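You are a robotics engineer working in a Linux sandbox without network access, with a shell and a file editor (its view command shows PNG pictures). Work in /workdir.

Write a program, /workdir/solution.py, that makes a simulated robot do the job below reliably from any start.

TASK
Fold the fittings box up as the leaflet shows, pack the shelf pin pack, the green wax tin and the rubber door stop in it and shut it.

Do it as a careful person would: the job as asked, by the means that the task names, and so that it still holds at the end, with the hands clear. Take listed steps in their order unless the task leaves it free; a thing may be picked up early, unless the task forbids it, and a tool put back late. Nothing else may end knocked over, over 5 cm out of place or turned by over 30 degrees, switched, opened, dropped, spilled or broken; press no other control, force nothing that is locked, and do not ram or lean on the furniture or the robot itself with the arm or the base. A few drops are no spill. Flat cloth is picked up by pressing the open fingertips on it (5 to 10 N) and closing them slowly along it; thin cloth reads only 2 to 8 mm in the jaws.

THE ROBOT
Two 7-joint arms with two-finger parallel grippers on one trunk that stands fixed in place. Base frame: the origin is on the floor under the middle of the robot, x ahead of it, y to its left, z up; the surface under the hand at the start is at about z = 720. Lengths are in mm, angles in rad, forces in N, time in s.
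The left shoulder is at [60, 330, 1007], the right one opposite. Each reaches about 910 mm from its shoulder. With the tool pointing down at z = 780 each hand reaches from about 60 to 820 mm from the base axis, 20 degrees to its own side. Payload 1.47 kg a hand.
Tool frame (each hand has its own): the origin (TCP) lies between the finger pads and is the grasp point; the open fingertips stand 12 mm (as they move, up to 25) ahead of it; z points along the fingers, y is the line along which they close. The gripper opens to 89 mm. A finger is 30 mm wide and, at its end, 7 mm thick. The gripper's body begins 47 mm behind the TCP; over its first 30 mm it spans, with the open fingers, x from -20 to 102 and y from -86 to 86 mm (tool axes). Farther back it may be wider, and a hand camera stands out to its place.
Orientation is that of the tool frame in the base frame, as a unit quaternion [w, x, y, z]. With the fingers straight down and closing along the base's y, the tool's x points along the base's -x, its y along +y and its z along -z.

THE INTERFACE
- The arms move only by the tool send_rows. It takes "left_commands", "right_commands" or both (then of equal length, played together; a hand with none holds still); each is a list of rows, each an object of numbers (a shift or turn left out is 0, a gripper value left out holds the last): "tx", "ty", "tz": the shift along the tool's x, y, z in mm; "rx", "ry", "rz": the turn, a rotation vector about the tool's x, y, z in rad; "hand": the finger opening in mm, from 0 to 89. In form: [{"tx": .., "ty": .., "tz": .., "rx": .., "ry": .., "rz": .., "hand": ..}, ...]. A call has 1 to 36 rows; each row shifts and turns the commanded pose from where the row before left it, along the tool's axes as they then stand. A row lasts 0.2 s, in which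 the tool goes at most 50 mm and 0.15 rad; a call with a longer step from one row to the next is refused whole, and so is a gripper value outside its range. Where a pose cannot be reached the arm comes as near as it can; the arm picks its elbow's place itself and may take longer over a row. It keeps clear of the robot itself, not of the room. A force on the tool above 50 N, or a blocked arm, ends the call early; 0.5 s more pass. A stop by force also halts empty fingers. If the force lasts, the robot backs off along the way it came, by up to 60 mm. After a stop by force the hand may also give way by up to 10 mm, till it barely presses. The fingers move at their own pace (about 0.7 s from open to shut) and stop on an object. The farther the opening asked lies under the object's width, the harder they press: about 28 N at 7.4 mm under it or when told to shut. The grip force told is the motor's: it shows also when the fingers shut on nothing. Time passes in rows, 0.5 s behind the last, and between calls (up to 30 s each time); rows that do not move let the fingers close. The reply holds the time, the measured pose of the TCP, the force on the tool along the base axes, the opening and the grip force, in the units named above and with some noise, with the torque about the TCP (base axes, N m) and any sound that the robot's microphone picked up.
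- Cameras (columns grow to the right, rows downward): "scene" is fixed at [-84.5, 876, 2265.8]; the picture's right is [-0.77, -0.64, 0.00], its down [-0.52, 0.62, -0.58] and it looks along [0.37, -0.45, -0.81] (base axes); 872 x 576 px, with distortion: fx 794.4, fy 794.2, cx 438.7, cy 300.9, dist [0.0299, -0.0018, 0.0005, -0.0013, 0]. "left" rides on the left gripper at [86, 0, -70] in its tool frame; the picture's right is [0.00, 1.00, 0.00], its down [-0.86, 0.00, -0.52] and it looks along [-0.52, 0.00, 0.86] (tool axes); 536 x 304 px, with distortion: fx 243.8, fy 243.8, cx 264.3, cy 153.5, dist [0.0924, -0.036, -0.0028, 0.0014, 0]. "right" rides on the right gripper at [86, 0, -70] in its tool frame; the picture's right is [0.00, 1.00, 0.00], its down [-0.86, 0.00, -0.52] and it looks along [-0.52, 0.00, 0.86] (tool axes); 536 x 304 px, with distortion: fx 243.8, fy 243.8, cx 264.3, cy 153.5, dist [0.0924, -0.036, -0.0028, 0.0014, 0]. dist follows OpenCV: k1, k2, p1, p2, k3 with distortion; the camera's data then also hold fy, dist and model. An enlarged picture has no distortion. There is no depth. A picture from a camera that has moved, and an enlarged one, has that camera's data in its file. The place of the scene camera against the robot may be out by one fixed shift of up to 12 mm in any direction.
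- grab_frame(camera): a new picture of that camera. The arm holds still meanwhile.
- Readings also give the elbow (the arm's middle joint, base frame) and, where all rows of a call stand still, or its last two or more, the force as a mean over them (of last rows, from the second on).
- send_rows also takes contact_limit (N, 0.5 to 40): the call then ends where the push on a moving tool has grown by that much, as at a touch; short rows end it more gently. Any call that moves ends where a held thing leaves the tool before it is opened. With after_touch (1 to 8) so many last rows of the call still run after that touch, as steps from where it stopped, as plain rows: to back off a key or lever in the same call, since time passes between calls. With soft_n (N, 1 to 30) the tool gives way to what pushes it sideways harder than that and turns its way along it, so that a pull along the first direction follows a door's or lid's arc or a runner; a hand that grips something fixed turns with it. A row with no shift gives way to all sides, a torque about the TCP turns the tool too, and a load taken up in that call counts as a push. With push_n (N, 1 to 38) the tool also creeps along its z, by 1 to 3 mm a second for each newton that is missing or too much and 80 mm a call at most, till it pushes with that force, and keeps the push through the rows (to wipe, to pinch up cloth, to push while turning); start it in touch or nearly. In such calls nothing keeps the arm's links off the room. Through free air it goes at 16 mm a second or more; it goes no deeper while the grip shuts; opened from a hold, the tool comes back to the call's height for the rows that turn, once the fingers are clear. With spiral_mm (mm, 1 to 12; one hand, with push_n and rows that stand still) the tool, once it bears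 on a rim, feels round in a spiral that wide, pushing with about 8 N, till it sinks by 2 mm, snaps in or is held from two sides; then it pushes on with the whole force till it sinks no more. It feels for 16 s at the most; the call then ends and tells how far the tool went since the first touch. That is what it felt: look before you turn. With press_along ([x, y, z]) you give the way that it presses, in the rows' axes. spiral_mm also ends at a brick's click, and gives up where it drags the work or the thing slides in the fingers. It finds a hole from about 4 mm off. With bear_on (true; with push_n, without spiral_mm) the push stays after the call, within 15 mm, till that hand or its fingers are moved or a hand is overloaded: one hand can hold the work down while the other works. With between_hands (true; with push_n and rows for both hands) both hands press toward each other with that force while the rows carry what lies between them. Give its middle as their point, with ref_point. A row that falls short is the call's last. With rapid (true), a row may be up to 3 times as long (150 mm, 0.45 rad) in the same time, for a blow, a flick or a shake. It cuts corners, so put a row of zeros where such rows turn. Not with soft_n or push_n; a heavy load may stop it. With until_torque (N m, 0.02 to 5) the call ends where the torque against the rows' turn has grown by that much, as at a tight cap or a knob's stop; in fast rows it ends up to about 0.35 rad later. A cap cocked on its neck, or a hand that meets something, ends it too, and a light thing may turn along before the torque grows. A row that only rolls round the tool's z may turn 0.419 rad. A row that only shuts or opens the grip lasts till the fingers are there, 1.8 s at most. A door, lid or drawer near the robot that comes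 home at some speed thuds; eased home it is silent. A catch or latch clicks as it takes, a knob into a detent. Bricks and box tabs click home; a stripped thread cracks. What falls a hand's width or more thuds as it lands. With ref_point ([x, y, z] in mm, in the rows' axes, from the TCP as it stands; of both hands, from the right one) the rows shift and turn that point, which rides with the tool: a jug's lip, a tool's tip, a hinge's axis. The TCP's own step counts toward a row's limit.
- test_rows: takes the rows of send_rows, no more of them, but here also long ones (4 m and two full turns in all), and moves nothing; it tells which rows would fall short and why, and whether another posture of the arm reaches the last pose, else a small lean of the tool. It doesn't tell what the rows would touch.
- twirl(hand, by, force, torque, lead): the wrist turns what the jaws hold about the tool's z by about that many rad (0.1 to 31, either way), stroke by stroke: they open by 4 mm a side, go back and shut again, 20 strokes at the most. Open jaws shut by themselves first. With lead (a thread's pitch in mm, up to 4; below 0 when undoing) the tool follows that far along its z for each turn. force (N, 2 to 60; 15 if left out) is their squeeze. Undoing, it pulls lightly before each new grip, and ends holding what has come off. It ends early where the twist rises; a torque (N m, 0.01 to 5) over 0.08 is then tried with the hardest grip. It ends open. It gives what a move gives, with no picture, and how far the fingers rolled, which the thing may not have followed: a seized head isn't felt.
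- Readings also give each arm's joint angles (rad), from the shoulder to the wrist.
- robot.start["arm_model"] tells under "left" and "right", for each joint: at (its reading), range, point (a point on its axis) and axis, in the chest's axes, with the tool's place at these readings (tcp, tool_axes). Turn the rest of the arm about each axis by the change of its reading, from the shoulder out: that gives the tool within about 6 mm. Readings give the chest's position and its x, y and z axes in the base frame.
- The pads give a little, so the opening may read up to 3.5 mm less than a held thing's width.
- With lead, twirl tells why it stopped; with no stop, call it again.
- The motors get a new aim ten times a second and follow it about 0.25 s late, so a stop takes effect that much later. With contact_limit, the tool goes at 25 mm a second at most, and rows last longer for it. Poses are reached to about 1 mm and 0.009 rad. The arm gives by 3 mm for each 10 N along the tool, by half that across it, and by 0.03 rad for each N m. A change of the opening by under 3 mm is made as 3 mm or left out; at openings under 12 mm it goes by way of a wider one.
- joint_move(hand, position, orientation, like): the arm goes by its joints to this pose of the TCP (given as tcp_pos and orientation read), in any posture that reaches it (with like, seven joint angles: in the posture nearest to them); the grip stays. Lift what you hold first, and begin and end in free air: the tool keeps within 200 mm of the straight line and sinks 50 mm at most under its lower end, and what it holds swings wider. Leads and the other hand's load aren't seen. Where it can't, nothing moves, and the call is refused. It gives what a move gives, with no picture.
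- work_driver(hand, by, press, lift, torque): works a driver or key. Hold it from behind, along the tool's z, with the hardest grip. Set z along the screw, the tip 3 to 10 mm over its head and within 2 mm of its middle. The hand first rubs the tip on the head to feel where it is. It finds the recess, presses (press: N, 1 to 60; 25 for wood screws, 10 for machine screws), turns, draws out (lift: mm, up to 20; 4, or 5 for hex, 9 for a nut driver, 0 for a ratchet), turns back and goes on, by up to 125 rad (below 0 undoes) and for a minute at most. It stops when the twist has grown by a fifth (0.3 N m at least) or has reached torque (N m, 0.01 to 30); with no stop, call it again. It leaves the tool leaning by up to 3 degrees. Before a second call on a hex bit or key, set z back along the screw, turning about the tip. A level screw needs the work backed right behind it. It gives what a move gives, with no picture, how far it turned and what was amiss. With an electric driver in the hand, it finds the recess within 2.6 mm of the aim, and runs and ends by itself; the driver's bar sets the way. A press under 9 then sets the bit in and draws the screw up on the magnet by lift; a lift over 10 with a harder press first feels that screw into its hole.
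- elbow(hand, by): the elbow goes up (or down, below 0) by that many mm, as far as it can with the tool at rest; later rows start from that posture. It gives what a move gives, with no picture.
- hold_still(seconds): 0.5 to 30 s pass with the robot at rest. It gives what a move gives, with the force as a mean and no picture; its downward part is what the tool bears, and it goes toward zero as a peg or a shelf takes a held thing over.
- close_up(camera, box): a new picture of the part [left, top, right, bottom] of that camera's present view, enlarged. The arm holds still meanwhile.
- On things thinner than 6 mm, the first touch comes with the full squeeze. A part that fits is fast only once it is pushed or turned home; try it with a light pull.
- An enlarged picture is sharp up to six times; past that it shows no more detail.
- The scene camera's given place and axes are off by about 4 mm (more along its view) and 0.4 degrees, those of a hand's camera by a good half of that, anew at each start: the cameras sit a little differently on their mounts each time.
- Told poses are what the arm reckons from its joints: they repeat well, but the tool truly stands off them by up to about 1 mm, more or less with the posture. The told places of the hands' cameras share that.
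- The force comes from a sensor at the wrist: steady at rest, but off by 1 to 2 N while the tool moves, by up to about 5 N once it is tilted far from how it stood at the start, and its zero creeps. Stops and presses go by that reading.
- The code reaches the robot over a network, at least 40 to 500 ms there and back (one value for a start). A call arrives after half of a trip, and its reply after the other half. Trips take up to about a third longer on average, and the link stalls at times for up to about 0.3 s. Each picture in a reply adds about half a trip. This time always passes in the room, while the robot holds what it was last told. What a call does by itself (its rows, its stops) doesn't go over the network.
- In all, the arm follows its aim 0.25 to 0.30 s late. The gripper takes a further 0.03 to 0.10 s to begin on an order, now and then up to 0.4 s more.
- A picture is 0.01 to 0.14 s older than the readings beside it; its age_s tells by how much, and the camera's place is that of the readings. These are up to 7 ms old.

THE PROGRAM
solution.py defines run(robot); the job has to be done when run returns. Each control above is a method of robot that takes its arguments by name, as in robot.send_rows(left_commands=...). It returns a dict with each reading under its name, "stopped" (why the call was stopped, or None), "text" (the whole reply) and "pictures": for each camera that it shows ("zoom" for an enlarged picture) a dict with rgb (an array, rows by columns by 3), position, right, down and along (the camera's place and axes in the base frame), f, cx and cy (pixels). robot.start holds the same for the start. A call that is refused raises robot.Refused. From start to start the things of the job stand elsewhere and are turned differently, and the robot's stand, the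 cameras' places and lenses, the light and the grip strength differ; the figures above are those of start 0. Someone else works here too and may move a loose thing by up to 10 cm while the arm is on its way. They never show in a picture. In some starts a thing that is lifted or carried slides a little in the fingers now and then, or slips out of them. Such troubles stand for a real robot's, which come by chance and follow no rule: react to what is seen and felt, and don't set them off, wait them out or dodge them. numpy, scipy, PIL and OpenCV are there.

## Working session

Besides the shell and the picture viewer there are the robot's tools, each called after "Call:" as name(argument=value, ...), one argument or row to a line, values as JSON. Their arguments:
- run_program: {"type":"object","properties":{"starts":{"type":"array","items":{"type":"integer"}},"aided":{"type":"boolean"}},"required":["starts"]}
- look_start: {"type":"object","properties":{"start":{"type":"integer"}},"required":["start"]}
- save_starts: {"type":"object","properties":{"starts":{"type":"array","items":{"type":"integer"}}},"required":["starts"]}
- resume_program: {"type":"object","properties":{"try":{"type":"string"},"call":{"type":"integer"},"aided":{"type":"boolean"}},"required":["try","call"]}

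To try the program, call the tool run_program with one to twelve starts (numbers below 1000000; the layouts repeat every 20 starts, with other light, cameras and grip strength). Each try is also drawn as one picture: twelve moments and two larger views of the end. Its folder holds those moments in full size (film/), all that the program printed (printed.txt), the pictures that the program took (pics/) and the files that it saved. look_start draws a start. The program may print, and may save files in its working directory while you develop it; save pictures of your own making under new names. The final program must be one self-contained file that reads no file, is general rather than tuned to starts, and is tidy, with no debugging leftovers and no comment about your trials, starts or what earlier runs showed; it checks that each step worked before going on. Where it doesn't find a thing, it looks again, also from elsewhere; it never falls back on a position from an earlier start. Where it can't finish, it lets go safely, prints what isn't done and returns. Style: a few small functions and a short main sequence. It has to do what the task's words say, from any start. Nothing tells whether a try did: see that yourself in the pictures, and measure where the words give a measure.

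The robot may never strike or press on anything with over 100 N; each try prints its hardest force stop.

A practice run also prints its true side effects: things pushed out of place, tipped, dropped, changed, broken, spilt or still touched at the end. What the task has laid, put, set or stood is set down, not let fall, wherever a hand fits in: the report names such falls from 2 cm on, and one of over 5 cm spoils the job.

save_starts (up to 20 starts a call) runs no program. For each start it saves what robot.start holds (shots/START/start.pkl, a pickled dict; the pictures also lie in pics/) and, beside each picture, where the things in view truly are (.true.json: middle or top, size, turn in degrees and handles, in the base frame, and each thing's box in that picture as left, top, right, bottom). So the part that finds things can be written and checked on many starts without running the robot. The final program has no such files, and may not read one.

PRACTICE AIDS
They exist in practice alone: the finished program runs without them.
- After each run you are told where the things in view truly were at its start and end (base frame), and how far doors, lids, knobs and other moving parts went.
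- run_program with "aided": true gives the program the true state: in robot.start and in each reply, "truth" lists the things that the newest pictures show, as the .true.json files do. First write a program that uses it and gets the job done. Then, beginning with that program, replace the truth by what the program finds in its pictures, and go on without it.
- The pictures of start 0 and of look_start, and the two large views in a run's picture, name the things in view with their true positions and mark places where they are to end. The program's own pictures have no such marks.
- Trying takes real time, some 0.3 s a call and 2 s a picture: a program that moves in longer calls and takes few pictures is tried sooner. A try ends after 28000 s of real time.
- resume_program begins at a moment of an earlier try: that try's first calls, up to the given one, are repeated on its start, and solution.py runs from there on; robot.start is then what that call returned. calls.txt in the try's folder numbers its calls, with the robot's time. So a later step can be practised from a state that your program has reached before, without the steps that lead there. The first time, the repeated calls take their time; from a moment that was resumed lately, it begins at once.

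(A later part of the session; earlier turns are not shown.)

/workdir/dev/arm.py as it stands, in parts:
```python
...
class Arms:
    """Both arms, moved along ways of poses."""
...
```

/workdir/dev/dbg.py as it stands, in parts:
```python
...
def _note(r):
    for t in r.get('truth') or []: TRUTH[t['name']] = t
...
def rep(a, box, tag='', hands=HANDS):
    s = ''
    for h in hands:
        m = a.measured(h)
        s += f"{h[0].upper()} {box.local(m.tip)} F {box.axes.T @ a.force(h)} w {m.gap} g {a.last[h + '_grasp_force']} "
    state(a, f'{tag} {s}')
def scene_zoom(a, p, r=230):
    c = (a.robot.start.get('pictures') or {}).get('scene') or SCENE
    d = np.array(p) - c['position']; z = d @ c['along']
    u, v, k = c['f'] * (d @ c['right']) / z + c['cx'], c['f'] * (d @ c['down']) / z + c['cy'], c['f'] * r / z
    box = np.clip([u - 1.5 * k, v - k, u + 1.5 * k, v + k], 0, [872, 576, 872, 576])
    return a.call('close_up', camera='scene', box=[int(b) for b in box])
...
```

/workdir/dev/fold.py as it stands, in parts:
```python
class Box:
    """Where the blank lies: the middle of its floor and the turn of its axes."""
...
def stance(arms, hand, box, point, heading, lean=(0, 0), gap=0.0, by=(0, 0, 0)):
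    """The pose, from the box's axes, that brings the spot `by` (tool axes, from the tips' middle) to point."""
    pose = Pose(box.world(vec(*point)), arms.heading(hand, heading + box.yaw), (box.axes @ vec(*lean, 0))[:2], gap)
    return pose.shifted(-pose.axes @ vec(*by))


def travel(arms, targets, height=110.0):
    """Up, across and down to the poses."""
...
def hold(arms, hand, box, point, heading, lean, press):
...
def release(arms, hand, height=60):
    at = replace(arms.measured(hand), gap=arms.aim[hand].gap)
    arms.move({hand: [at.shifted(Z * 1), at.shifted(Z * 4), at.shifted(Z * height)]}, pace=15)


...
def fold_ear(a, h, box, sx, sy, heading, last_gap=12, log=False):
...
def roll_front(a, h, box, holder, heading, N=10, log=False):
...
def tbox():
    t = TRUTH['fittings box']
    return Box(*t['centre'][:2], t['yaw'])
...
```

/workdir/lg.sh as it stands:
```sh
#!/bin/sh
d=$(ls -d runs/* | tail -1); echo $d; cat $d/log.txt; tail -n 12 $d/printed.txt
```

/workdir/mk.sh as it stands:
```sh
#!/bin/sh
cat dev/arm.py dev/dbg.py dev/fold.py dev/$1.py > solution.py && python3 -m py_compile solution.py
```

```bash
cd /workdir && cat runs/021_start1/log.txt | cut -c1-330; cat runs/021_start1/calls.txt | head -80
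```

```text
hold L [-25.4 -54.9   3.4] F [-0.4 -0.2 35.8] w 0.0 g 22.7 R [112.4 -11.8 332.5] F [ 0.1 -0.   0. ] w 88.9 g 0.0  [7] t 12.1 box [538.0, -135.0, 721.0] -157.0 0 | 
down L [-25.4 -54.9   3.4] F [-0.4  0.1 35.5] w 0.0 g 22.1 R [157.9  19.7   0.8] F [2.8 0.1 7.8] w 0.0 g 21.8  [11] t 24.3 box [538.0, -135.0, 721.0] -157.0 0 | 
press L [-25.4 -55.1   3.4] F [-6.4 -0.  36.6] w 0.0 g 22.3 R [152.   19.6   1.1] F [11.6  0.3  3.9] w 0.0 g 21.4  [13] t 27.9 box [538.0, -135.0, 721.0] -157.0 0 | 
press L [-25.4 -55.1   3.4] F [-6.4 -0.  36.5] w 0.0 g 22.1 R [151.6  19.7   1.1] F [14.3  0.3  5.5] w 0.0 g 21.6  [14] t 29.2 box [538.0, -135.0, 721.0] -157.0 0 | 
45 L [-25.5 -55.1   3.4] F [-6.4 -0.1 36.5] w 0.0 g 22.3 R [141.3  20.3  28.8] F [12.7  0.9  4.9] w 0.0 g 20.9  [15] t 32.9 box [538.0, -135.0, 721.0] -156.0 0 | Rside=39.3
170 L [-25.6 -55.1   3.4] F [-0.6  0.7 35.1] w 0.0 g 22.2 R [71.3 19.1 15.1] F [ 9.5  0.1 17. ] w 0.0 g 21.2  [16] t 38.8 box [539.0, -135.0, 721.0] -156.0 0 | Rside=160.3 Rfront_ear=-74.8 Rback_ear=-74.7
squash L [-25.6 -55.1   3.4] F [-0.7  0.9 34.8] w 0.0 g 22.4 R [71.1 19.1 14.8] F [ 9.4 -1.1 18.8] w 0.0 g 21.6  [17] t 40.1 box [539.0, -135.0, 721.0] -156.0 0 | Rside=160.8 Rfront_ear=-78.3 Rback_ear=-78.2
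off L [-25.6 -55.    3.3] F [-0.5  0.3 35.5] w 0.0 g 22.4 R [133.7  19.   65.7] F [-0.1  0.   0.1] w 0.0 g 21.5  [18] t 44.2 box [539.0, -135.0, 721.0] -156.0 0 | Rside=87.6 Rfront_ear=-39.4 Rback_ear=-39.4
released L [-26.2 -55.4 123.2] F [-0.1  0.  -0.2] w 0.0 g 22.6 R [133.4  19.1  65.2] F [-0.1  0.   0.1] w 0.0 g 21.1  [19] t 47.4 box [539.0, -135.0, 722.0] -156.0 0 | Rside=87.6 Rfront_ear=-39.4 Rback_ear=-39.4
pinched L [-25.8 -55.9 123.3] F [-0.  -0.1 -0.1] w 0.0 g 23.0 R [102.4  19.7  19.6] F [ 2.2 -0.1  5.7] w 2.8 g 24.8  [22] t 54.5 box [539.0, -134.0, 722.0] -156.0 0 | Rside=87.5 Rfront_ear=-39.4 Rback_ear=-39.4
moved L [-24.8 -96.6 123.3] F [ 0.   0.  -0.1] w 0.0 g 22.8 R [101.6  20.3  19.6] F [-1.4 -0.5  3.2] w 3.1 g 25.5  [23] t 57.5 box [517.0, -169.0, 722.0] -180.0 0 | Rside=87.0 Rfront_ear=-39.4 Rback_ear=-39.4
let go L [-24.8 -96.5 123.3] F [-0.1 -0.1 -0.1] w 0.0 g 23.0 R [105.6  20.2  80.6] F [ 0.  -0.2 -0.2] w 24.8 g 0.0  [24] t 61.0 box [516.0, -169.0, 722.0] -180.0 0 | Rside=86.9 Rfront_ear=-39.4 Rback_ear=-39.4
hold L [ 25.6 -54.9   3.4] F [ 0.7 -1.5 35.4] w 0.0 g 22.8 R [-153.4   29.5  110.8] F [ 0.   0.  -0.2] w 0.0 g 22.5  [31] t 73.2 box [516.0, -169.0, 721.0] -180.0 0 | Rside=86.9 Rfront_ear=-39.4 Rback_ear=-39.4
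down L [ 25.6 -54.9   3.4] F [ 0.4 -1.3 35.1] w 0.0 g 22.5 R [-158.4   19.5    1.8] F [3.4 0.1 7. ] w 0.0 g 22.8  [34] t 78.1 box [516.0, -169.0, 721.0] -180.0 0 | Rside=86.9 Rfront_ear=-39.4 Rback_ear=-39.4
press L [ 25.5 -54.9   3.3] F [ 6.2 -0.6 35.7] w 0.0 g 22.0 R [-152.5   20.1    2.2] F [-9.3  0.6  2.6] w 0.0 g 22.8  [36] t 81.3 box [516.0, -169.0, 721.0] -180.0 0 | Rside=86.9 Rfront_ear=-39.4 Rback_ear=-39.4
press L [ 25.6 -54.9   3.3] F [ 6.2 -0.7 36. ] w 0.0 g 22.2 R [-151.9   20.3    2.1] F [-13.4   1.1   0.7] w 0.0 g 22.6  [37] t 82.8 box [516.0, -169.0, 721.0] -180.0 0 | Rside=86.9 Rfront_ear=-39.4 Rback_ear=-39.4
press L [ 25.8 -54.8   3.3] F [ 6.2 -0.8 36. ] w 0.0 g 22.2 R [-151.5   20.9    2. ] F [-14.3   1.2   0.4] w 0.0 g 22.4  [38] t 84.1 box [516.0, -169.0, 721.0] -180.0 0 | Rside=86.9 Rfront_ear=-39.4 Rback_ear=-39.4
45 L [ 26.  -54.7   3.3] F [ 7.  -1.8 36.8] w 0.0 g 22.7 R [-139.2   21.6   31.3] F [-12.5   1.1   5.5] w 0.0 g 22.7  [39] t 87.8 box [516.0, -169.0, 721.0] 180.0 0 | Rside=86.9 Rfront_ear=-39.4 Rback_ear=-39.4 Lside=41.9
170 L [ 26.  -54.8   3.5] F [ 0.1 -0.5 34.9] w 0.0 g 22.4 R [-76.8  20.2  22.5] F [-1.4  1.3 18.5] w 0.0 g 22.9  [40] t 93.7 box [516.0, -169.0, 721.0] 180.0 0 | Rside=86.9 Rfront_ear=-39.4 Rback_ear=-39.4 Lfront_ear=-23.7 Lside=145.5 Lback_ear=-23.6
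off L [ 26.  -54.8   3.3] F [ 0.8 -0.8 35.5] w 0.0 g 22.6 R [-134.2   20.6   68. ] F [ 0.2  0.1 -0.1] w 0.0 g 22.0  [41] t 98.0 box [516.0, -169.0, 721.0] 180.0 0 | Rside=86.9 Rfront_ear=-39.4 Rback_ear=-39.4 Lfront_ear=-10.7 Lside=77.8 Lback_ear=-10.7
released L [ 26.7 -54.7 123.3] F [-0.2  0.2  0.1] w 0.0 g 22.2 R [-134.5   20.6   66.9] F [ 0.2  0.1 -0.1] w 0.0 g 23.1  [42] t 100.9 box [516.0, -169.0, 722.0] 180.0 0 | Rside=86.9 Rfront_ear=-39.4 Rback_ear=-39.4 Lfront_ear=-10.7 Lside=77.8 Lback_ear=-10.7
EARS
hold L [ -0.1 -54.7   3.6] F [-0.6 -0.  13.7] w 0.0 g 22.4 R [-134.4   20.6   67.1] F [ 0.1  0.1 -0.1] w 0.0 g 22.7  [47] t 107.7 box [516.0, -169.0, 721.0] 180.0 0 | Rside=86.9 Rfront_ear=-39.4 Rback_ear=-39.4 Lfront_ear=-10.7 Lside=77.8 Lback_ear=-10.7
 R [-139.1   87.5   14.5] F [0.1 0.  0.1] w 0.0 g 22.8  [50] t 113.0 box [516.0, -169.0, 721.0] 180.0 0 | Rside=86.9 Rfront_ear=-39.4 Rback_ear=-39.4 Lfront_ear=-10.7 Lside=77.8 Lback_ear=-10.7
 R [-134.9   96.8   14.7] F [ 0.2 -0.1  0. ] w 0.0 g 22.7  [51] t 114.3 box [516.0, -169.0, 721.0] 180.0 0 | Rside=86.9 Rfront_ear=-39.4 Rback_ear=-39.4 Lfront_ear=-10.7 Lside=77.8 Lback_ear=-10.7
 R [-126.8  104.1   14.1] F [-0.1 -0.2  0. ] w 0.0 g 23.4  [52] t 115.6 box [516.0, -169.0, 721.0] 180.0 0 | Rside=86.9 Rfront_ear=-39.4 Rback_ear=-39.4 Lfront_ear=-10.7 Lside=77.8 Lback_ear=-4.7
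 R [-116.8  109.8   13.6] F [-0.3 -0.1 -0.1] w 0.0 g 22.8  [53] t 116.9 box [516.0, -169.0, 721.0] 180.0 0 | Rside=86.9 Rfront_ear=-39.4 Rback_ear=-39.4 Lfront_ear=-10.7 Lside=83.9 Lback_ear=5.7
 R [-108.9  112.2   14.4] F [-0.6 -0.4  0. ] w 0.0 g 22.1  [54] t 118.2 box [516.0, -169.0, 721.0] 180.0 0 | Rside=86.9 Rfront_ear=-39.4 Rback_ear=-39.4 Lfront_ear=-10.7 Lside=88.4 Lback_ear=13.5
 R [-104.5  111.5   14.1] F [-1.1 -0.1 -0.1] w 10.8 g 0.1  [55] t 119.2 box [516.0, -169.0, 721.0] 180.0 0 | Rside=86.9 Rfront_ear=-39.4 Rback_ear=-39.4 Lfront_ear=-10.7 Lside=90.2 Lback_ear=29.0
 R [-103.1  109.7   14.4] F [-0.9  0.4  0.2] w 26.2 g 0.1  [56] t 120.9 box [516.0, -169.0, 721.0] 180.0 0 | Rside=86.9 Rfront_ear=-39.4 Rback_ear=-39.4 Lfront_ear=-10.7 Lside=90.1 Lback_ear=43.0
 R [-102.7  105.2   14.3] F [-0.4  0.8  0.5] w 42.3 g 0.0  [57] t 122.0 box [516.0, -169.0, 721.0] 180.0 0 | Rside=86.9 Rfront_ear=-39.4 Rback_ear=-39.4 Lfront_ear=-10.7 Lside=89.6 Lback_ear=60.2
 R [-103.2   98.4   14.4] F [0.1 0.8 0.3] w 57.7 g 0.1  [58] t 123.0 box [516.0, -169.0, 721.0] 180.0 0 | Rside=86.9 Rfront_ear=-39.4 Rback_ear=-39.4 Lfront_ear=-10.7 Lside=87.2 Lback_ear=75.6
 R [-97.   89.4  14.5] F [-0.3  0.5  0.6] w 57.7 g 0.0  [59] t 124.3 box [516.0, -169.0, 721.0] 180.0 0 | Rside=86.9 Rfront_ear=-39.4 Rback_ear=-39.4 Lfront_ear=-10.7 Lside=83.9 Lback_ear=90.4
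 R [-93.2  79.4  14.3] F [0.1 0.5 0.2] w 54.2 g 0.7  [60] t 125.6 box [516.0, -169.0, 721.0] 180.0 0 | Rside=86.9 Rfront_ear=-39.4 Rback_ear=-39.4 Lfront_ear=-10.7 Lside=82.3 Lback_ear=105.8
 R [-92.3  69.2  14.7] F [0.1 0.7 0. ] w 51.4 g 0.1  [61] t 126.9 box [516.0, -169.0, 721.0] 180.0 0 | Rside=86.9 Rfront_ear=-39.4 Rback_ear=-39.4 Lfront_ear=-10.7 Lside=80.4 Lback_ear=120.1
 R [-95.   57.6  14.6] F [0.6 0.1 0. ] w 51.4 g 0.5  [62] t 128.4 box [516.0, -169.0, 721.0] 180.0 0 | Rside=86.9 Rfront_ear=-39.4 Rback_ear=-39.4 Lfront_ear=-10.7 Lside=77.4 Lback_ear=134.3
 R [-84.9  43.7  14.5] F [-0.6  0.3  0.2] w 36.0 g 0.9  [63] t 129.9 box [516.0, -169.0, 721.0] 180.0 0 | Rside=86.9 Rfront_ear=-39.4 Rback_ear=-39.4 Lfront_ear=-10.7 Lside=88.2 Lback_ear=141.3
 R [-91.1  43.7  14.6] F [-1.  -0.8  0. ] w 22.4 g 1.0  [64] t 131.0 box [515.0, -169.0, 721.0] 180.0 0 | Rside=86.9 Rfront_ear=-39.4 Rback_ear=-39.4 Lfront_ear=-10.7 Lside=89.4 Lback_ear=156.7
 R [-97.5  44.2  14.3] F [-0.4  0.1  0.7] w 10.8 g 0.9  [65] t 132.6 box [515.0, -169.0, 721.0] 180.0 0 | Rside=86.9 Rfront_ear=-39.4 Rback_ear=-39.4 Lfront_ear=-10.7 Lside=88.5 Lback_ear=170.5
off R [-100.9   96.3   74.6] F [ 0.2  0.2 -0.1] w 56.7 g 0.1  [66] t 136.9 box [516.0, -170.0, 721.0] -180.0 0 | Rside=86.9 Rfront_ear=-39.4 Rback_ear=-39.4 Lfront_ear=-10.7 Lside=77.0 Lback_ear=89.9
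pinch R [96.2 44.3 13. ] F [ 1.7 -1.6 -0.7] w 10.5 g 1.8  [69] t 148.4 box [517.0, -170.0, 721.0] -180.0 0 | Rside=93.0 Rfront_ear=-39.3 Rback_ear=171.7 Lfront_ear=-10.7 Lside=77.0 Lback_ear=89.9
off R [100.5  96.6  74.3] F [-0.2 -0.1  0.1] w 57.0 g 0.0  [70] t 152.7 box [517.0, -170.0, 721.0] -180.0 0 | Rside=82.5 Rfront_ear=-39.3 Rback_ear=90.2 Lfront_ear=-10.7 Lside=77.0 Lback_ear=89.9
released L [ -1.2 -54.6 124.5] F [-0.5  0.2 -0.2] w 0.0 g 22.8 R [100.2  96.5  74.1] F [-0.2  0.1  0. ] w 57.0 g 0.2  [71] t 155.4 box [517.0, -170.0, 722.0] -180.0 0 | Rside=82.5 Rfront_ear=-39.3 Rback_ear=90.2 Lfront_ear=-10.7 Lside=77.0 Lback_ear=89.9
1 0.1 s close_up
2 3.7 s send_rows
3 5.2 s send_rows
4 7.2 s send_rows
5 9.3 s send_rows
6 10.8 s send_rows
7 12.1 s send_rows
8 20.0 s send_rows
9 21.3 s send_rows
10 22.8 s send_rows
11 24.3 s send_rows
12 26.0 s send_rows
13 27.9 s send_rows
14 29.2 s send_rows
15 32.9 s send_rows
16 38.8 s send_rows
17 40.1 s send_rows
18 44.2 s send_rows
19 47.4 s send_rows
20 49.1 s send_rows
21 51.4 s send_rows
22 54.5 s send_rows
23 57.5 s send_rows
24 61.0 s send_rows
25 61.2 s close_up
26 64.0 s send_rows
27 66.3 s send_rows
28 67.8 s send_rows
29 69.9 s send_rows
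30 72.0 s send_rows
31 73.2 s send_rows
32 74.9 s send_rows
33 76.4 s send_rows
34 78.1 s send_rows
35 79.6 s send_rows
36 81.3 s send_rows
37 82.8 s send_rows
38 84.1 s send_rows
39 87.8 s send_rows
40 93.7 s send_rows
41 98.0 s send_rows
42 100.9 s send_rows
43 101.0 s close_up
44 102.8 s send_rows
45 104.3 s send_rows
46 106.4 s send_rows
47 107.7 s send_rows
48 109.6 s send_rows
49 111.9 s send_rows
50 113.0 s send_rows
51 114.3 s send_rows
52 115.6 s send_rows
53 116.9 s send_rows
54 118.2 s send_rows
55 119.2 s send_rows
56 120.9 s send_rows
57 122.0 s send_rows
58 123.0 s send_rows
59 124.3 s send_rows
60 125.6 s send_rows
61 126.9 s send_rows
62 128.4 s send_rows
63 129.9 s send_rows
64 131.0 s send_rows
65 132.6 s send_rows
66 136.9 s send_rows
67 139.8 s send_rows
68 142.1 s send_rows
69 148.4 s send_rows
70 152.7 s send_rows
71 155.4 s send_rows
72 155.5 s close_up
```

```bash
cd /workdir && ls runs/021_start1 runs/021_start1/pics; ls start0/pics; ls shots/1 shots/1/pics
```

```text
runs/021_start1:
calls.txt
film
film.png
log.txt
pics
printed.txt
solution.py

runs/021_start1/pics:
000_left.json
000_left.png
000_right.json
000_right.png
000_scene.json
000_scene.png
001_zoom.json
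001_zoom.png
034_zoom.json
034_zoom.png
059_zoom.json
059_zoom.png
095_zoom.json
095_zoom.png
000_left.json
000_left.png
000_right.json
000_right.png
000_scene.json
000_scene.png
shots/1:
pics
start.pkl

shots/1/pics:
000_left.json
000_left.png
000_left.true.json
000_right.json
000_right.png
000_right.true.json
000_scene.json
000_scene.png
000_scene.true.json
```

View /workdir/runs/021_start1/pics/095_zoom.png

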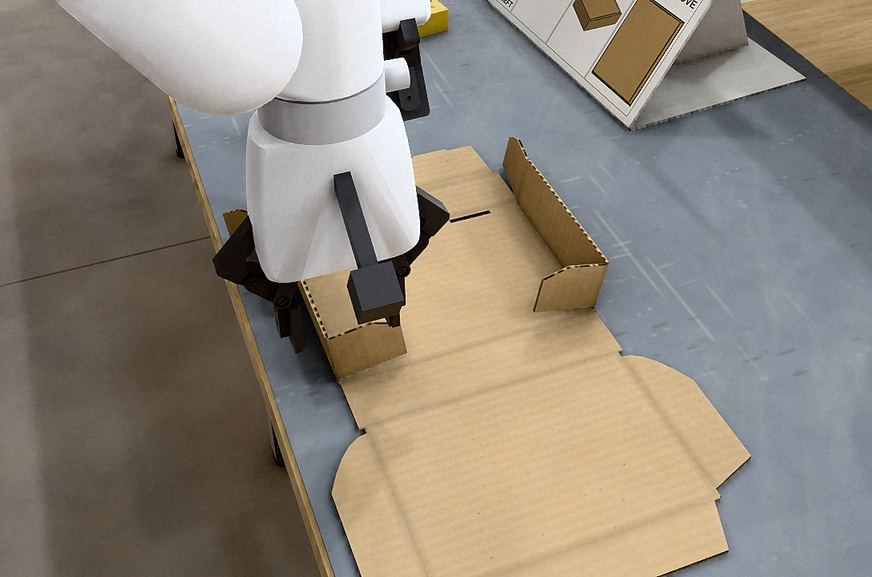

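View /workdir/runs/021_start1/film.png

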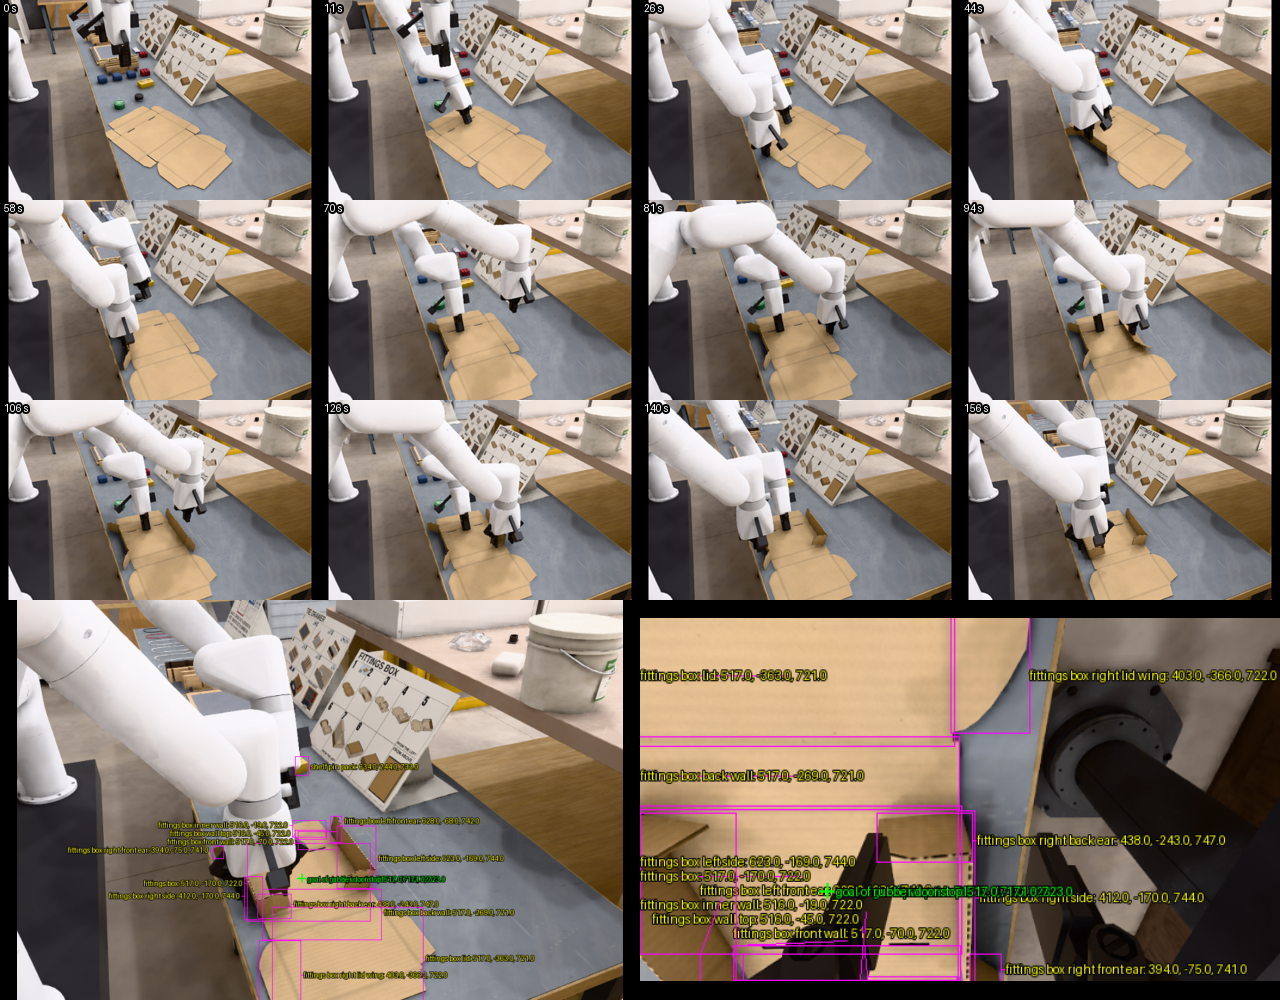

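```bash
cd /workdir && cat > dev/e10.py <<'EOF'
def run(robot):
    a = Arms(robot); _note(robot.start)
    box = Box(517, -170, 180)
    scene_zoom(a, box.origin)
    travel(a, {'left': stance(a, 'left', box, (-130, -100, 120), -90)})
    hold(a, 'right', box, (0, 45), 0, (0, 25), 15); rep(a, box, 'hold')
    fold_ear(a, 'left', box, -1, -1, -90)
    fold_ear(a, 'left', box, 1, -1, -90)
    release(a, 'right', 120); rep(a, box, 'released')
    scene_zoom(a, box.origin)
    box = tbox()
    hold(a, 'right', box, (0, 45), 0, (0, 25), 30); rep(a, box, 'hold')
    roll_front(a, 'left', box, 'right', 0)
    scene_zoom(a, box.origin)
EOF
./mk.sh e10
```

```text
(no output)
```

Call:
resume_program(
  try="021_start1",
  call=71,
  aided=true,
)

```text
start 1: the program crashed; ended at 182 s after 9 calls; force stops 0; side effects: fb box is still touched; picture: runs/022_start1/film.png
truly, at the start (base frame, mm): fittings box middle [538.0, -135.0, 722.0], turned -157.0 degrees; shelf pin pack middle [634.0, 244.0, 733.0], turned 9.0 degrees; fittings box inside top [539.0, -136.0, 723.0], turned -157.0 degrees; green wax tin middle [458.0, 93.0, 732.0], turned -17.0 degrees; rubber door stop middle [559.0, 119.0, 735.0], turned -4.0 degrees; fittings box right side middle [424.0, -184.0, 722.0], turned to -0.0 degrees (shut 90.0, open 0.0); fittings box inner wall middle [478.0, 3.0, 722.0], turned to 0.0 degrees (shut 90.0, open 0.0); watch cushion middle [433.0, 370.0, 737.0], turned -90.0 degrees; fittings box right front ear middle [384.0, -91.0, 722.0], turned to -0.0 degrees (shut 90.0, open 0.0); fittings box right back ear middle [464.0, -275.0, 722.0], turned to 0.0 degrees (shut 90.0, open 0.0); watch cushion middle [513.0, 370.0, 737.0], turned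 -90.0 degrees; fittings box wall top middle [488.0, -20.0, 722.0], turned to 0.0 degrees (shut 90.0, open 0.0); fittings box front wall middle [498.0, -44.0, 722.0], turned to -0.0 degrees (shut 90.0, open 0.0); fittings box back wall middle [577.0, -226.0, 722.0], turned to -0.1 degrees (shut 90.0, open 0.0); watch cushion middle [593.0, 370.0, 737.0], turned -90.0 degrees; fittings box left front ear middle [611.0, 8.0, 722.0], turned to -0.0 degrees (shut 90.0, open 0.0)
truly, at the end (base frame, mm): fittings box middle [517.0, -170.0, 721.0], turned -180.0 degrees; shelf pin pack middle [634.0, 244.0, 733.0], turned 9.0 degrees; fittings box inside top [517.0, -171.0, 723.0], turned -180.0 degrees; green wax tin middle [458.0, 93.0, 732.0], turned -17.0 degrees; rubber door stop middle [559.0, 119.0, 735.0], turned -4.0 degrees; fittings box back wall middle [517.0, -269.0, 721.0], turned to 0.0 degrees (shut 90.0, open 0.0); fittings box right back ear middle [438.0, -243.0, 747.0], turned to 90.2 degrees (shut 90.0, open 0.0); fittings box left back ear middle [599.0, -243.0, 749.0], turned to 89.9 degrees (shut 90.0, open 0.0); fittings box right side middle [412.0, -170.0, 744.0], turned to 82.5 degrees (shut 90.0, open 0.0); fittings box left side middle [624.0, -169.0, 744.0], turned to 77.0 degrees (shut 90.0, open 0.0); fittings box left front ear middle [628.0, -68.0, 742.0], turned to -10.7 degrees (shut 90.0, open 0.0); fittings box lid middle [518.0, -363.0, 721.0], turned to -0.0 degrees (shut 90.0, open 0.0); fittings box front wall middle [517.0, -70.0, 722.0], turned to 0.0 degrees (shut 90.0, open 0.0); fittings box left lid wing middle [632.0, -365.0, 722.0], turned to 0.0 degrees (shut 90.0, open 0.0); fittings box right lid wing middle [403.0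, -366.0, 722.0], turned to 0.0 degrees (shut 90.0, open 0.0); fittings box wall top middle [517.0, -44.0, 722.0], turned to -0.0 degrees (shut 90.0, open 0.0)
truly, parts that move: fittings box right side turns from 90 (shut) to 0 (open) degrees: -0 at the start, -0 to 160.8 on the way, 82.5 at the end; fittings box inner wall turns from 90 (shut) to 0 (open) degrees: 0 at the start, 0 to 0 on the way, -0 at the end; fittings box right front ear turns from 90 (shut) to 0 (open) degrees: -0 at the start, -78.3 to -0 on the way, -39.3 at the end; fittings box right back ear turns from 90 (shut) to 0 (open) degrees: 0 at the start, -78.2 to 171.7 on the way, 90.2 at the end; fittings box wall top turns from 90 (shut) to 0 (open) degrees: 0 at the start, 0 to 0 on the way, -0 at the end; fittings box front wall turns from 90 (shut) to 0 (open) degrees: -0 at the start, -0 to -0 on the way, 0 at the end; fittings box back wall turns from 90 (shut) to 0 (open) degrees: -0.1 at the start, -0.1 to 0.2 on the way, 0 at the end; fittings box left front ear turns from 90 (shut) to 0 (open) degrees: -0 at the start, -23.7 to -0 on the way, -10.7 at the end
Traceback (most recent call last):
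  File "solution.py", line 405, in run
    fold_ear(a, 'left', box, -1, -1, -90)
    ~~~~~~~~^^^^^^^^^^^^^^^^^^^^^^^^^^^^^
  File "solution.py", line 339, in fold_ear
    travel(a, {h: way(-50, z=70, off=4)})
    ~~~~~~^^^^^^^^^^^^^^^^^^^^^^^^^^^^^^^
  File "solution.py", line 238, in travel
    if arms.move(ways):
       ~~~~~~~~~^^^^^^
  File "solution.py", line 163, in move
    self.check_reached(hand)
    ~~~~~~~~~~~~~~~~~~^^^^^^
  File "solution.py", line 171, in check_reached
    raise Trouble(f'the {hand} hand cannot reach {aim.tip.round()}')
<run_path>.Trouble: the left hand cannot reach [659. -89. 790.]
```

```bash
cd /workdir && cat > dev/e10.py <<'EOF'
def run(robot):
    a = Arms(robot); _note(robot.start)
    box = Box(517, -170, 180)
    scene_zoom(a, box.origin)
    hold(a, 'left', box, (0, -152), 0, (0, -25), 15); rep(a, box, 'hold')
    fold_ear(a, 'right', box, -1, -1, 90)
    fold_ear(a, 'right', box, 1, -1, 90)
    release(a, 'left', 120); rep(a, box, 'released')
    travel(a, {'left': stance(a, 'left', box, (0, -180, 110), 0), 'right': stance(a, 'right', box, (0, 80, 110), 0, (0, 25))})
    scene_zoom(a, box.origin)
    box = tbox()
    hold(a, 'right', box, (0, 45), 0, (0, 25), 30); rep(a, box, 'hold')
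    roll_front(a, 'left', box, 'right', 0)
    scene_zoom(a, box.origin)
EOF
./mk.sh e10
```

```text
(no output)
```

Call:
resume_program(
  try="021_start1",
  call=71,
  aided=true,
)

```text
start 1: the program ran to its end; ended at 265 s after 56 calls; force stops 0; side effects: fb box is still touched; picture: runs/023_start1/film.png
truly, at the start (base frame, mm): fittings box middle [538.0, -135.0, 722.0], turned -157.0 degrees; shelf pin pack middle [634.0, 244.0, 733.0], turned 9.0 degrees; fittings box inside top [539.0, -136.0, 723.0], turned -157.0 degrees; green wax tin middle [458.0, 93.0, 732.0], turned -17.0 degrees; rubber door stop middle [559.0, 119.0, 735.0], turned -4.0 degrees; fittings box right side middle [424.0, -184.0, 722.0], turned to -0.0 degrees (shut 90.0, open 0.0); fittings box inner wall middle [478.0, 3.0, 722.0], turned to 0.0 degrees (shut 90.0, open 0.0); watch cushion middle [433.0, 370.0, 737.0], turned -90.0 degrees; fittings box right front ear middle [384.0, -91.0, 722.0], turned to -0.0 degrees (shut 90.0, open 0.0); fittings box right back ear middle [464.0, -275.0, 722.0], turned to 0.0 degrees (shut 90.0, open 0.0); watch cushion middle [513.0, 370.0, 737.0], turned -90.0 degrees; fittings box wall top middle [488.0, -20.0, 722.0], turned to 0.0 degrees (shut 90.0, open 0.0); fittings box front wall middle [498.0, -44.0, 722.0], turned to -0.0 degrees (shut 90.0, open 0.0); fittings box back wall middle [577.0, -226.0, 722.0], turned to -0.1 degrees (shut 90.0, open 0.0); watch cushion middle [593.0, 370.0, 737.0], turned -90.0 degrees; fittings box left front ear middle [611.0, 8.0, 722.0], turned to -0.0 degrees (shut 90.0, open 0.0)
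truly, at the end (base frame, mm): fittings box middle [521.0, -172.0, 721.0], turned -179.0 degrees; fittings box inside top [521.0, -173.0, 723.0], turned -179.0 degrees; rubber door stop middle [559.0, 119.0, 735.0], turned -4.0 degrees; fittings box front wall middle [518.0, -72.0, 722.0], turned to 0.6 degrees (shut 90.0, open 0.0); fittings box back wall middle [523.0, -271.0, 722.0], turned to 0.0 degrees (shut 90.0, open 0.0); fittings box wall top middle [518.0, -46.0, 722.0], turned to -0.3 degrees (shut 90.0, open 0.0); fittings box right front ear middle [444.0, -100.0, 746.0], turned to 89.1 degrees (shut 90.0, open 0.0); fittings box left front ear middle [598.0, -96.0, 750.0], turned to 89.5 degrees (shut 90.0, open 0.0); fittings box right back ear middle [445.0, -247.0, 746.0], turned to 90.2 degrees (shut 90.0, open 0.0); fittings box left back ear middle [605.0, -243.0, 749.0], turned to 89.8 degrees (shut 90.0, open 0.0); fittings box inner wall middle [517.0, -21.0, 722.0], turned to -0.3 degrees (shut 90.0, open 0.0); fittings box right side middle [418.0, -174.0, 744.0], turned to 85.5 degrees (shut 90.0, open 0.0); fittings box left side middle [628.0, -169.0, 744.0], turned to 76.6 degrees (shut 90.0, open 0.0); fittings box lid middle [526.0, -365.0, 722.0], turned to -0.0 degrees (shut 90.0, open 0.0); fittings box right lid wing middle [412.0, -371.0, 722.0], turned to 0.0 degrees (shut 90.0, open 0.0); fittings box left lid wing middle [640.0, -365.0, 722.0], turned to 0.0 degrees (shut 90.0, open 0.0)
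truly, parts that move: fittings box right side turns from 90 (shut) to 0 (open) degrees: -0 at the start, -0 to 88.8 on the way, 85.5 at the end; fittings box inner wall turns from 90 (shut) to 0 (open) degrees: 0 at the start, -0.3 to 8 on the way, -0.3 at the end; fittings box right front ear turns from 90 (shut) to 0 (open) degrees: -0 at the start, -39.3 to 169.4 on the way, 89.1 at the end; fittings box right back ear turns from 90 (shut) to 0 (open) degrees: 0 at the start, 0 to 90.2 on the way, 90.2 at the end; fittings box wall top turns from 90 (shut) to 0 (open) degrees: 0 at the start, -0.3 to 9 on the way, -0.3 at the end; fittings box front wall turns from 90 (shut) to 0 (open) degrees: -0 at the start, -0.6 to 11.3 on the way, 0.6 at the end; fittings box back wall turns from 90 (shut) to 0 (open) degrees: -0.1 at the start, -0.1 to -0 on the way, 0 at the end; fittings box left front ear turns from 90 (shut) to 0 (open) degrees: -0 at the start, -10.7 to 171.8 on the way, 89.5 at the end
```

```bash
cd /workdir && ./lg.sh | cut -c1-300
```

```text
runs/023_start1
hold L [   0.4 -151.9    3.7] F [ 0.  -0.4 13.5] w 0.0 g 22.7 R [101.6  95.4  74.1] F [-0.   0.1  0. ] w 57.0 g 0.1  [5] t 162.6 box [517.0, -170.0, 722.0] -180.0 0 | Rback_ear=90.2 Rside=82.5 Lfront_ear=-10.7 Lside=77.0 Rfront_ear=-39.3 Lback_ear=89.9
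pinch R [-95.6 -43.6  14. ] F [ 0.1  0.4 -0.2] w 11.9 g 0.5  [8] t 174.7 box [511.0, -172.0, 722.0] 178.0 0 | Rback_ear=90.2 Rside=82.5 front_wall=-0.6 Lfront_ear=171.8 Lside=84.8 Rfront_ear=-39.3 Lback_ear=89.9
off R [-99.9 -95.6  74.8] F [-0.   0.2  0. ] w 57.0 g 0.1  [9] t 179.0 box [511.0, -172.0, 722.0] 178.0 0 | Rback_ear=90.2 Rside=82.5 front_wall=-0.6 Lfront_ear=89.6 Lside=76.6 Rfront_ear=-39.3 Lback_ear=89.9
pinch R [ 96.1 -43.6  13.9] F [-0.3 -0.5 -0.3] w 11.5 g 0.3  [12] t 190.5 box [521.0, -172.0, 722.0] -179.0 0 | Rback_ear=90.2 Rside=88.8 Lfront_ear=89.5 Lside=76.6 Rfront_ear=169.4 Lback_ear=89.9
off R [ 99.9 -95.4  74.9] F [ 0.2  0.  -0.3] w 57.7 g 0.1  [13] t 194.8 box [521.0, -172.0, 722.0] -179.0 0 | Rback_ear=90.2 Rside=85.5 Lfront_ear=89.5 Lside=76.6 Rfront_ear=89.1 Lback_ear=89.9
released L [   0.1 -151.6  122.3] F [ 0.1 -0.1 -0.4] w 0.0 g 22.7 R [ 99.8 -95.5  74.5] F [ 0.2 -0.1 -0.3] w 57.7 g 0.0  [14] t 197.5 box [521.0, -172.0, 722.0] -179.0 0 | Rback_ear=90.2 Rside=85.5 Lfront_ear=89.5 Lside=76.6 Rfront_ear=89.1 Lback_ear=89.9
hold L [   1.6 -182.6  109.2] F [-0.  -0.2 -0.2] w 0.0 g 22.8 R [ 0.5 44.3  3.8] F [ 0.6  0.1 29.8] w 0.0 g 21.1  [22] t 217.4 box [521.0, -172.0, 721.0] -179.0 0 | Rback_ear=90.2 Rside=85.5 Lfront_ear=89.5 Lside=76.6 Rfront_ear=89.1 Lback_ear=89.9
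down L [   0.2 -183.4    0. ] F [ 2.4 -0.3  4.3] w 0.0 g 22.2 R [ 0.5 44.3  3.8] F [ 0.5 -0.  29.5] w 0.0 g 21.2  [25] t 222.0 box [521.0, -172.0, 721.0] -179.0 0 | Rback_ear=90.2 Rside=85.5 Lfront_ear=89.5 Lside=76.6 Rfront_ear=89.1 Lback_ear=89.9
press L [  -0.4 -177.1    0. ] F [ 1.8 -9.8  4.4] w 0.0 g 22.6 R [ 0.5 44.4  3.7] F [-0.3  3.7 29.9] w 0.0 g 21.2  [27] t 225.4 box [521.0, -172.0, 721.0] -179.0 0 | Rback_ear=90.2 Rside=85.5 Lfront_ear=89.5 Lside=76.6 Rfront_ear=89.1 Lback_ear=89.9
5 L [  -0.5 -176.6    6.9] F [ 0.  -8.8  0. ] w 0.0 g 22.0  [28] t 226.9 box [521.0, -172.0, 721.0] -179.0 0 | Rback_ear=90.2 Rside=85.5 front_wall=2.4 wall_top=2.1 inner_wall=1.8 Lfront_ear=89.5 Lside=76.6 Rfront_ear=89.1 Lback_ear=89.9
10 L [  -0.5 -175.2   15.8] F [ 0.1 -7.5  0.2] w 0.0 g 22.9  [29] t 228.4 box [521.0, -172.0, 721.0] -179.0 0 | Rback_ear=90.2 Rside=85.5 front_wall=5.5 wall_top=4.6 inner_wall=4.1 Lfront_ear=89.5 Lside=76.6 Rfront_ear=89.1 Lback_ear=89.9
15 L [  -0.6 -173.2   23.9] F [ 0.1 -7.6  0.4] w 0.0 g 22.9  [30] t 229.9 box [521.0, -172.0, 721.0] -179.0 0 | Rback_ear=90.2 Rside=85.5 front_wall=8.1 wall_top=7.1 inner_wall=6.4 Lfront_ear=89.5 Lside=76.6 Rfront_ear=89.1 Lback_ear=89.9
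20 L [  -0.5 -170.6   31.2] F [-0.4 -6.7  0.5] w 0.0 g 22.3  [31] t 231.2 box [521.0, -172.0, 721.0] -179.0 0 | Rback_ear=90.2 Rside=85.5 front_wall=11.3 wall_top=9.0 inner_wall=8.0 Lfront_ear=89.5 Lside=76.6 Rfront_ear=89.1 Lback_ear=89.8
28 L [   1.4 -160.    43.8] F [ 0.   0.  -0.4] w 0.0 g 22.6  [32] t 232.9 box [521.0, -172.0, 721.0] -179.0 0 | Rback_ear=90.2 Rside=85.5 front_wall=0.6 Lfront_ear=89.5 Lside=76.6 Rfront_ear=89.1 Lback_ear=89.8
35 L [   1.9 -154.9   53.3] F [ 0.1 -0.3 -0.4] w 0.0 g 22.7  [33] t 234.4 box [521.0, -172.0, 721.0] -179.0 0 | Rback_ear=90.2 Rside=85.5 front_wall=0.6 Lfront_ear=89.5 Lside=76.6 Rfront_ear=89.1 Lback_ear=89.8
45 L [   1.5 -145.8   60.4] F [ 0.2  0.1 -0.3] w 0.0 g 22.2  [34] t 235.9 box [521.0, -172.0, 721.0] -179.0 0 | Rback_ear=90.2 Rside=85.5 front_wall=0.6 Lfront_ear=89.5 Lside=76.6 Rfront_ear=89.1 Lback_ear=89.8
55 L [   0.5 -136.    66.3] F [ 0.1 -0.1 -0.1] w 0.0 g 22.2  [35] t 237.6 box [521.0, -172.0, 721.0] -179.0 0 | Rback_ear=90.2 Rside=85.5 front_wall=0.6 Lfront_ear=89.5 Lside=76.6 Rfront_ear=89.1 Lback_ear=89.8
65 L [  -0.2 -122.2   73.5] F [ 0.2 -0.1 -0.3] w 0.0 g 23.2  [36] t 239.3 box [521.0, -172.0, 721.0] -179.0 0 | Rback_ear=90.2 Rside=85.5 front_wall=0.6 Lfront_ear=89.5 Lside=76.6 Rfront_ear=89.1 Lback_ear=89.8
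75 L [  -0.5 -106.6   79.3] F [ 0.2 -0.1 -0.1] w 0.0 g 22.6  [37] t 241.2 box [521.0, -172.0, 721.0] -179.0 0 | Rback_ear=90.2 Rside=85.5 front_wall=0.6 Lfront_ear=89.5 Lside=76.6 Rfront_ear=89.1 Lback_ear=89.8
b0 L [ -0.4 -99.1  70.4] F [ 0.2 -0.2 -0.3] w 44.8 g 0.0  [38] t 244.2 box [521.0, -172.0, 721.0] -179.0 0 | Rback_ear=90.2 Rside=85.5 front_wall=0.6 Lfront_ear=89.5 Lside=76.6 Rfront_ear=89.1 Lback_ear=89.8
b20 L [ -0.4 -85.7  70.1] F [ 0.3 -0.2 -0.2] w 44.8 g 0.1  [40] t 246.1 box [521.0, -172.0, 721.0] -179.0 0 | Rback_ear=90.2 Rside=85.5 front_wall=0.6 Lfront_ear=89.5 Lside=76.6 Rfront_ear=89.1 Lback_ear=89.8
b40 L [ -0.4 -73.1  65.2] F [ 0.6 -0.3 -0.4] w 44.8 g 0.1  [41] t 247.8 box [521.0, -172.0, 721.0] -179.0 0 | Rback_ear=90.2 Rside=85.5 front_wall=0.6 Lfront_ear=89.5 Lside=76.6 Rfront_ear=89.1 Lback_ear=89.8
b60 L [ -0.7 -63.   57.5] F [ 0.5 -0.3 -0.3] w 44.8 g 0.0  [42] t 249.5 box [521.0, -172.0, 721.0] -179.0 0 | Rback_ear=90.2 Rside=85.5 front_wall=0.6 Lfront_ear=89.5 Lside=76.6 Rfront_ear=89.1 Lback_ear=89.8
b75 L [ -0.4 -58.3  49.9] F [ 0.1 -0.3 -0.1] w 44.8 g 0.0  [43] t 251.0 box [521.0, -172.0, 721.0] -179.0 0 | Rback_ear=90.2 Rside=85.5 front_wall=0.6 Lfront_ear=89.5 Lside=76.6 Rfront_ear=89.1 Lback_ear=89.8
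b90 L [ -0.8 -56.8  40.5] F [ 0.2 -0.2 -0.2] w 44.8 g 0.2  [44] t 252.5 box [521.0, -172.0, 721.0] -179.0 0 | Rback_ear=90.2 Rside=85.5 front_wall=0.6 Lfront_ear=89.5 Lside=76.6 Rfront_ear=89.1 Lback_ear=89.8
b105 L [  0.1 -56.4  35.1] F [ 0.3 -0.1 -0.2] w 42.0 g 0.1  [46] t 254.0 box [521.0, -172.0, 721.0] -179.0 0 | Rback_ear=90.2 Rside=85.5 front_wall=0.6 Lfront_ear=89.5 Lside=76.6 Rfront_ear=89.1 Lback_ear=89.8
b120 L [  0.1 -56.8  29. ] F [ 0.1 -0.5 -0.7] w 38.1 g 0.1  [47] t 255.3 box [521.0, -172.0, 721.0] -179.0 0 | Rback_ear=90.2 Rside=85.5 front_wall=0.6 Lfront_ear=89.5 Lside=76.6 Rfront_ear=89.1 Lback_ear=89.8
b135 L [ -0.1 -57.9  24.3] F [ 0.1 -0.  -0.2] w 32.9 g 0.1  [48] t 256.6 box [521.0, -172.0, 721.0] -179.0 0 | Rback_ear=90.2 Rside=85.5 front_wall=0.6 Lfront_ear=89.5 Lside=76.6 Rfront_ear=89.1 Lback_ear=89.8
b150 L [ -0.3 -60.9  19.8] F [-0.  -0.1 -0.3] w 25.5 g 0.1  [50] t 258.2 box [521.0, -172.0, 721.0] -179.0 0 | Rback_ear=90.2 Rside=85.5 front_wall=0.6 Lfront_ear=89.5 Lside=76.6 Rfront_ear=89.1 Lback_ear=89.8
b160 L [  0.5 -63.6  18.3] F [ 0.2 -0.1  0. ] w 19.9 g 0.1  [51] t 259.5 box [521.0, -172.0, 721.0] -179.0 0 | Rback_ear=90.2 Rside=85.5 front_wall=0.6 Lfront_ear=89.5 Lside=76.6 Rfront_ear=89.1 Lback_ear=89.8
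b170 L [  0.5 -65.5  17.3] F [ 0.2 -0.1 -0.2] w 14.0 g 0.0  [52] t 261.3 box [521.0, -172.0, 721.0] -179.0 0 | Rback_ear=90.2 Rside=85.5 front_wall=0.6 Lfront_ear=89.5 Lside=76.6 Rfront_ear=89.1 Lback_ear=89.8
b180 L [ -0.2 -68.2  15.8] F [-0.  -0.2 -0.1] w 10.1 g 0.1  [53] t 262.4 box [521.0, -172.0, 721.0] -179.0 0 | Rback_ear=90.2 Rside=85.5 front_wall=0.6 Lfront_ear=89.5 Lside=76.6 Rfront_ear=89.1 Lback_ear=89.8
squeeze L [  0.1 -68.4  15.8] F [ 0.2 -0.2 -0.2] w 0.0 g 21.6  [55] t 264.5 box [521.0, -172.0, 721.0] -179.0 0 | Rback_ear=90.2 Rside=85.5 front_wall=0.6 Lfront_ear=89.5 Lside=76.6 Rfront_ear=89.1 Lback_ear=89.8
```

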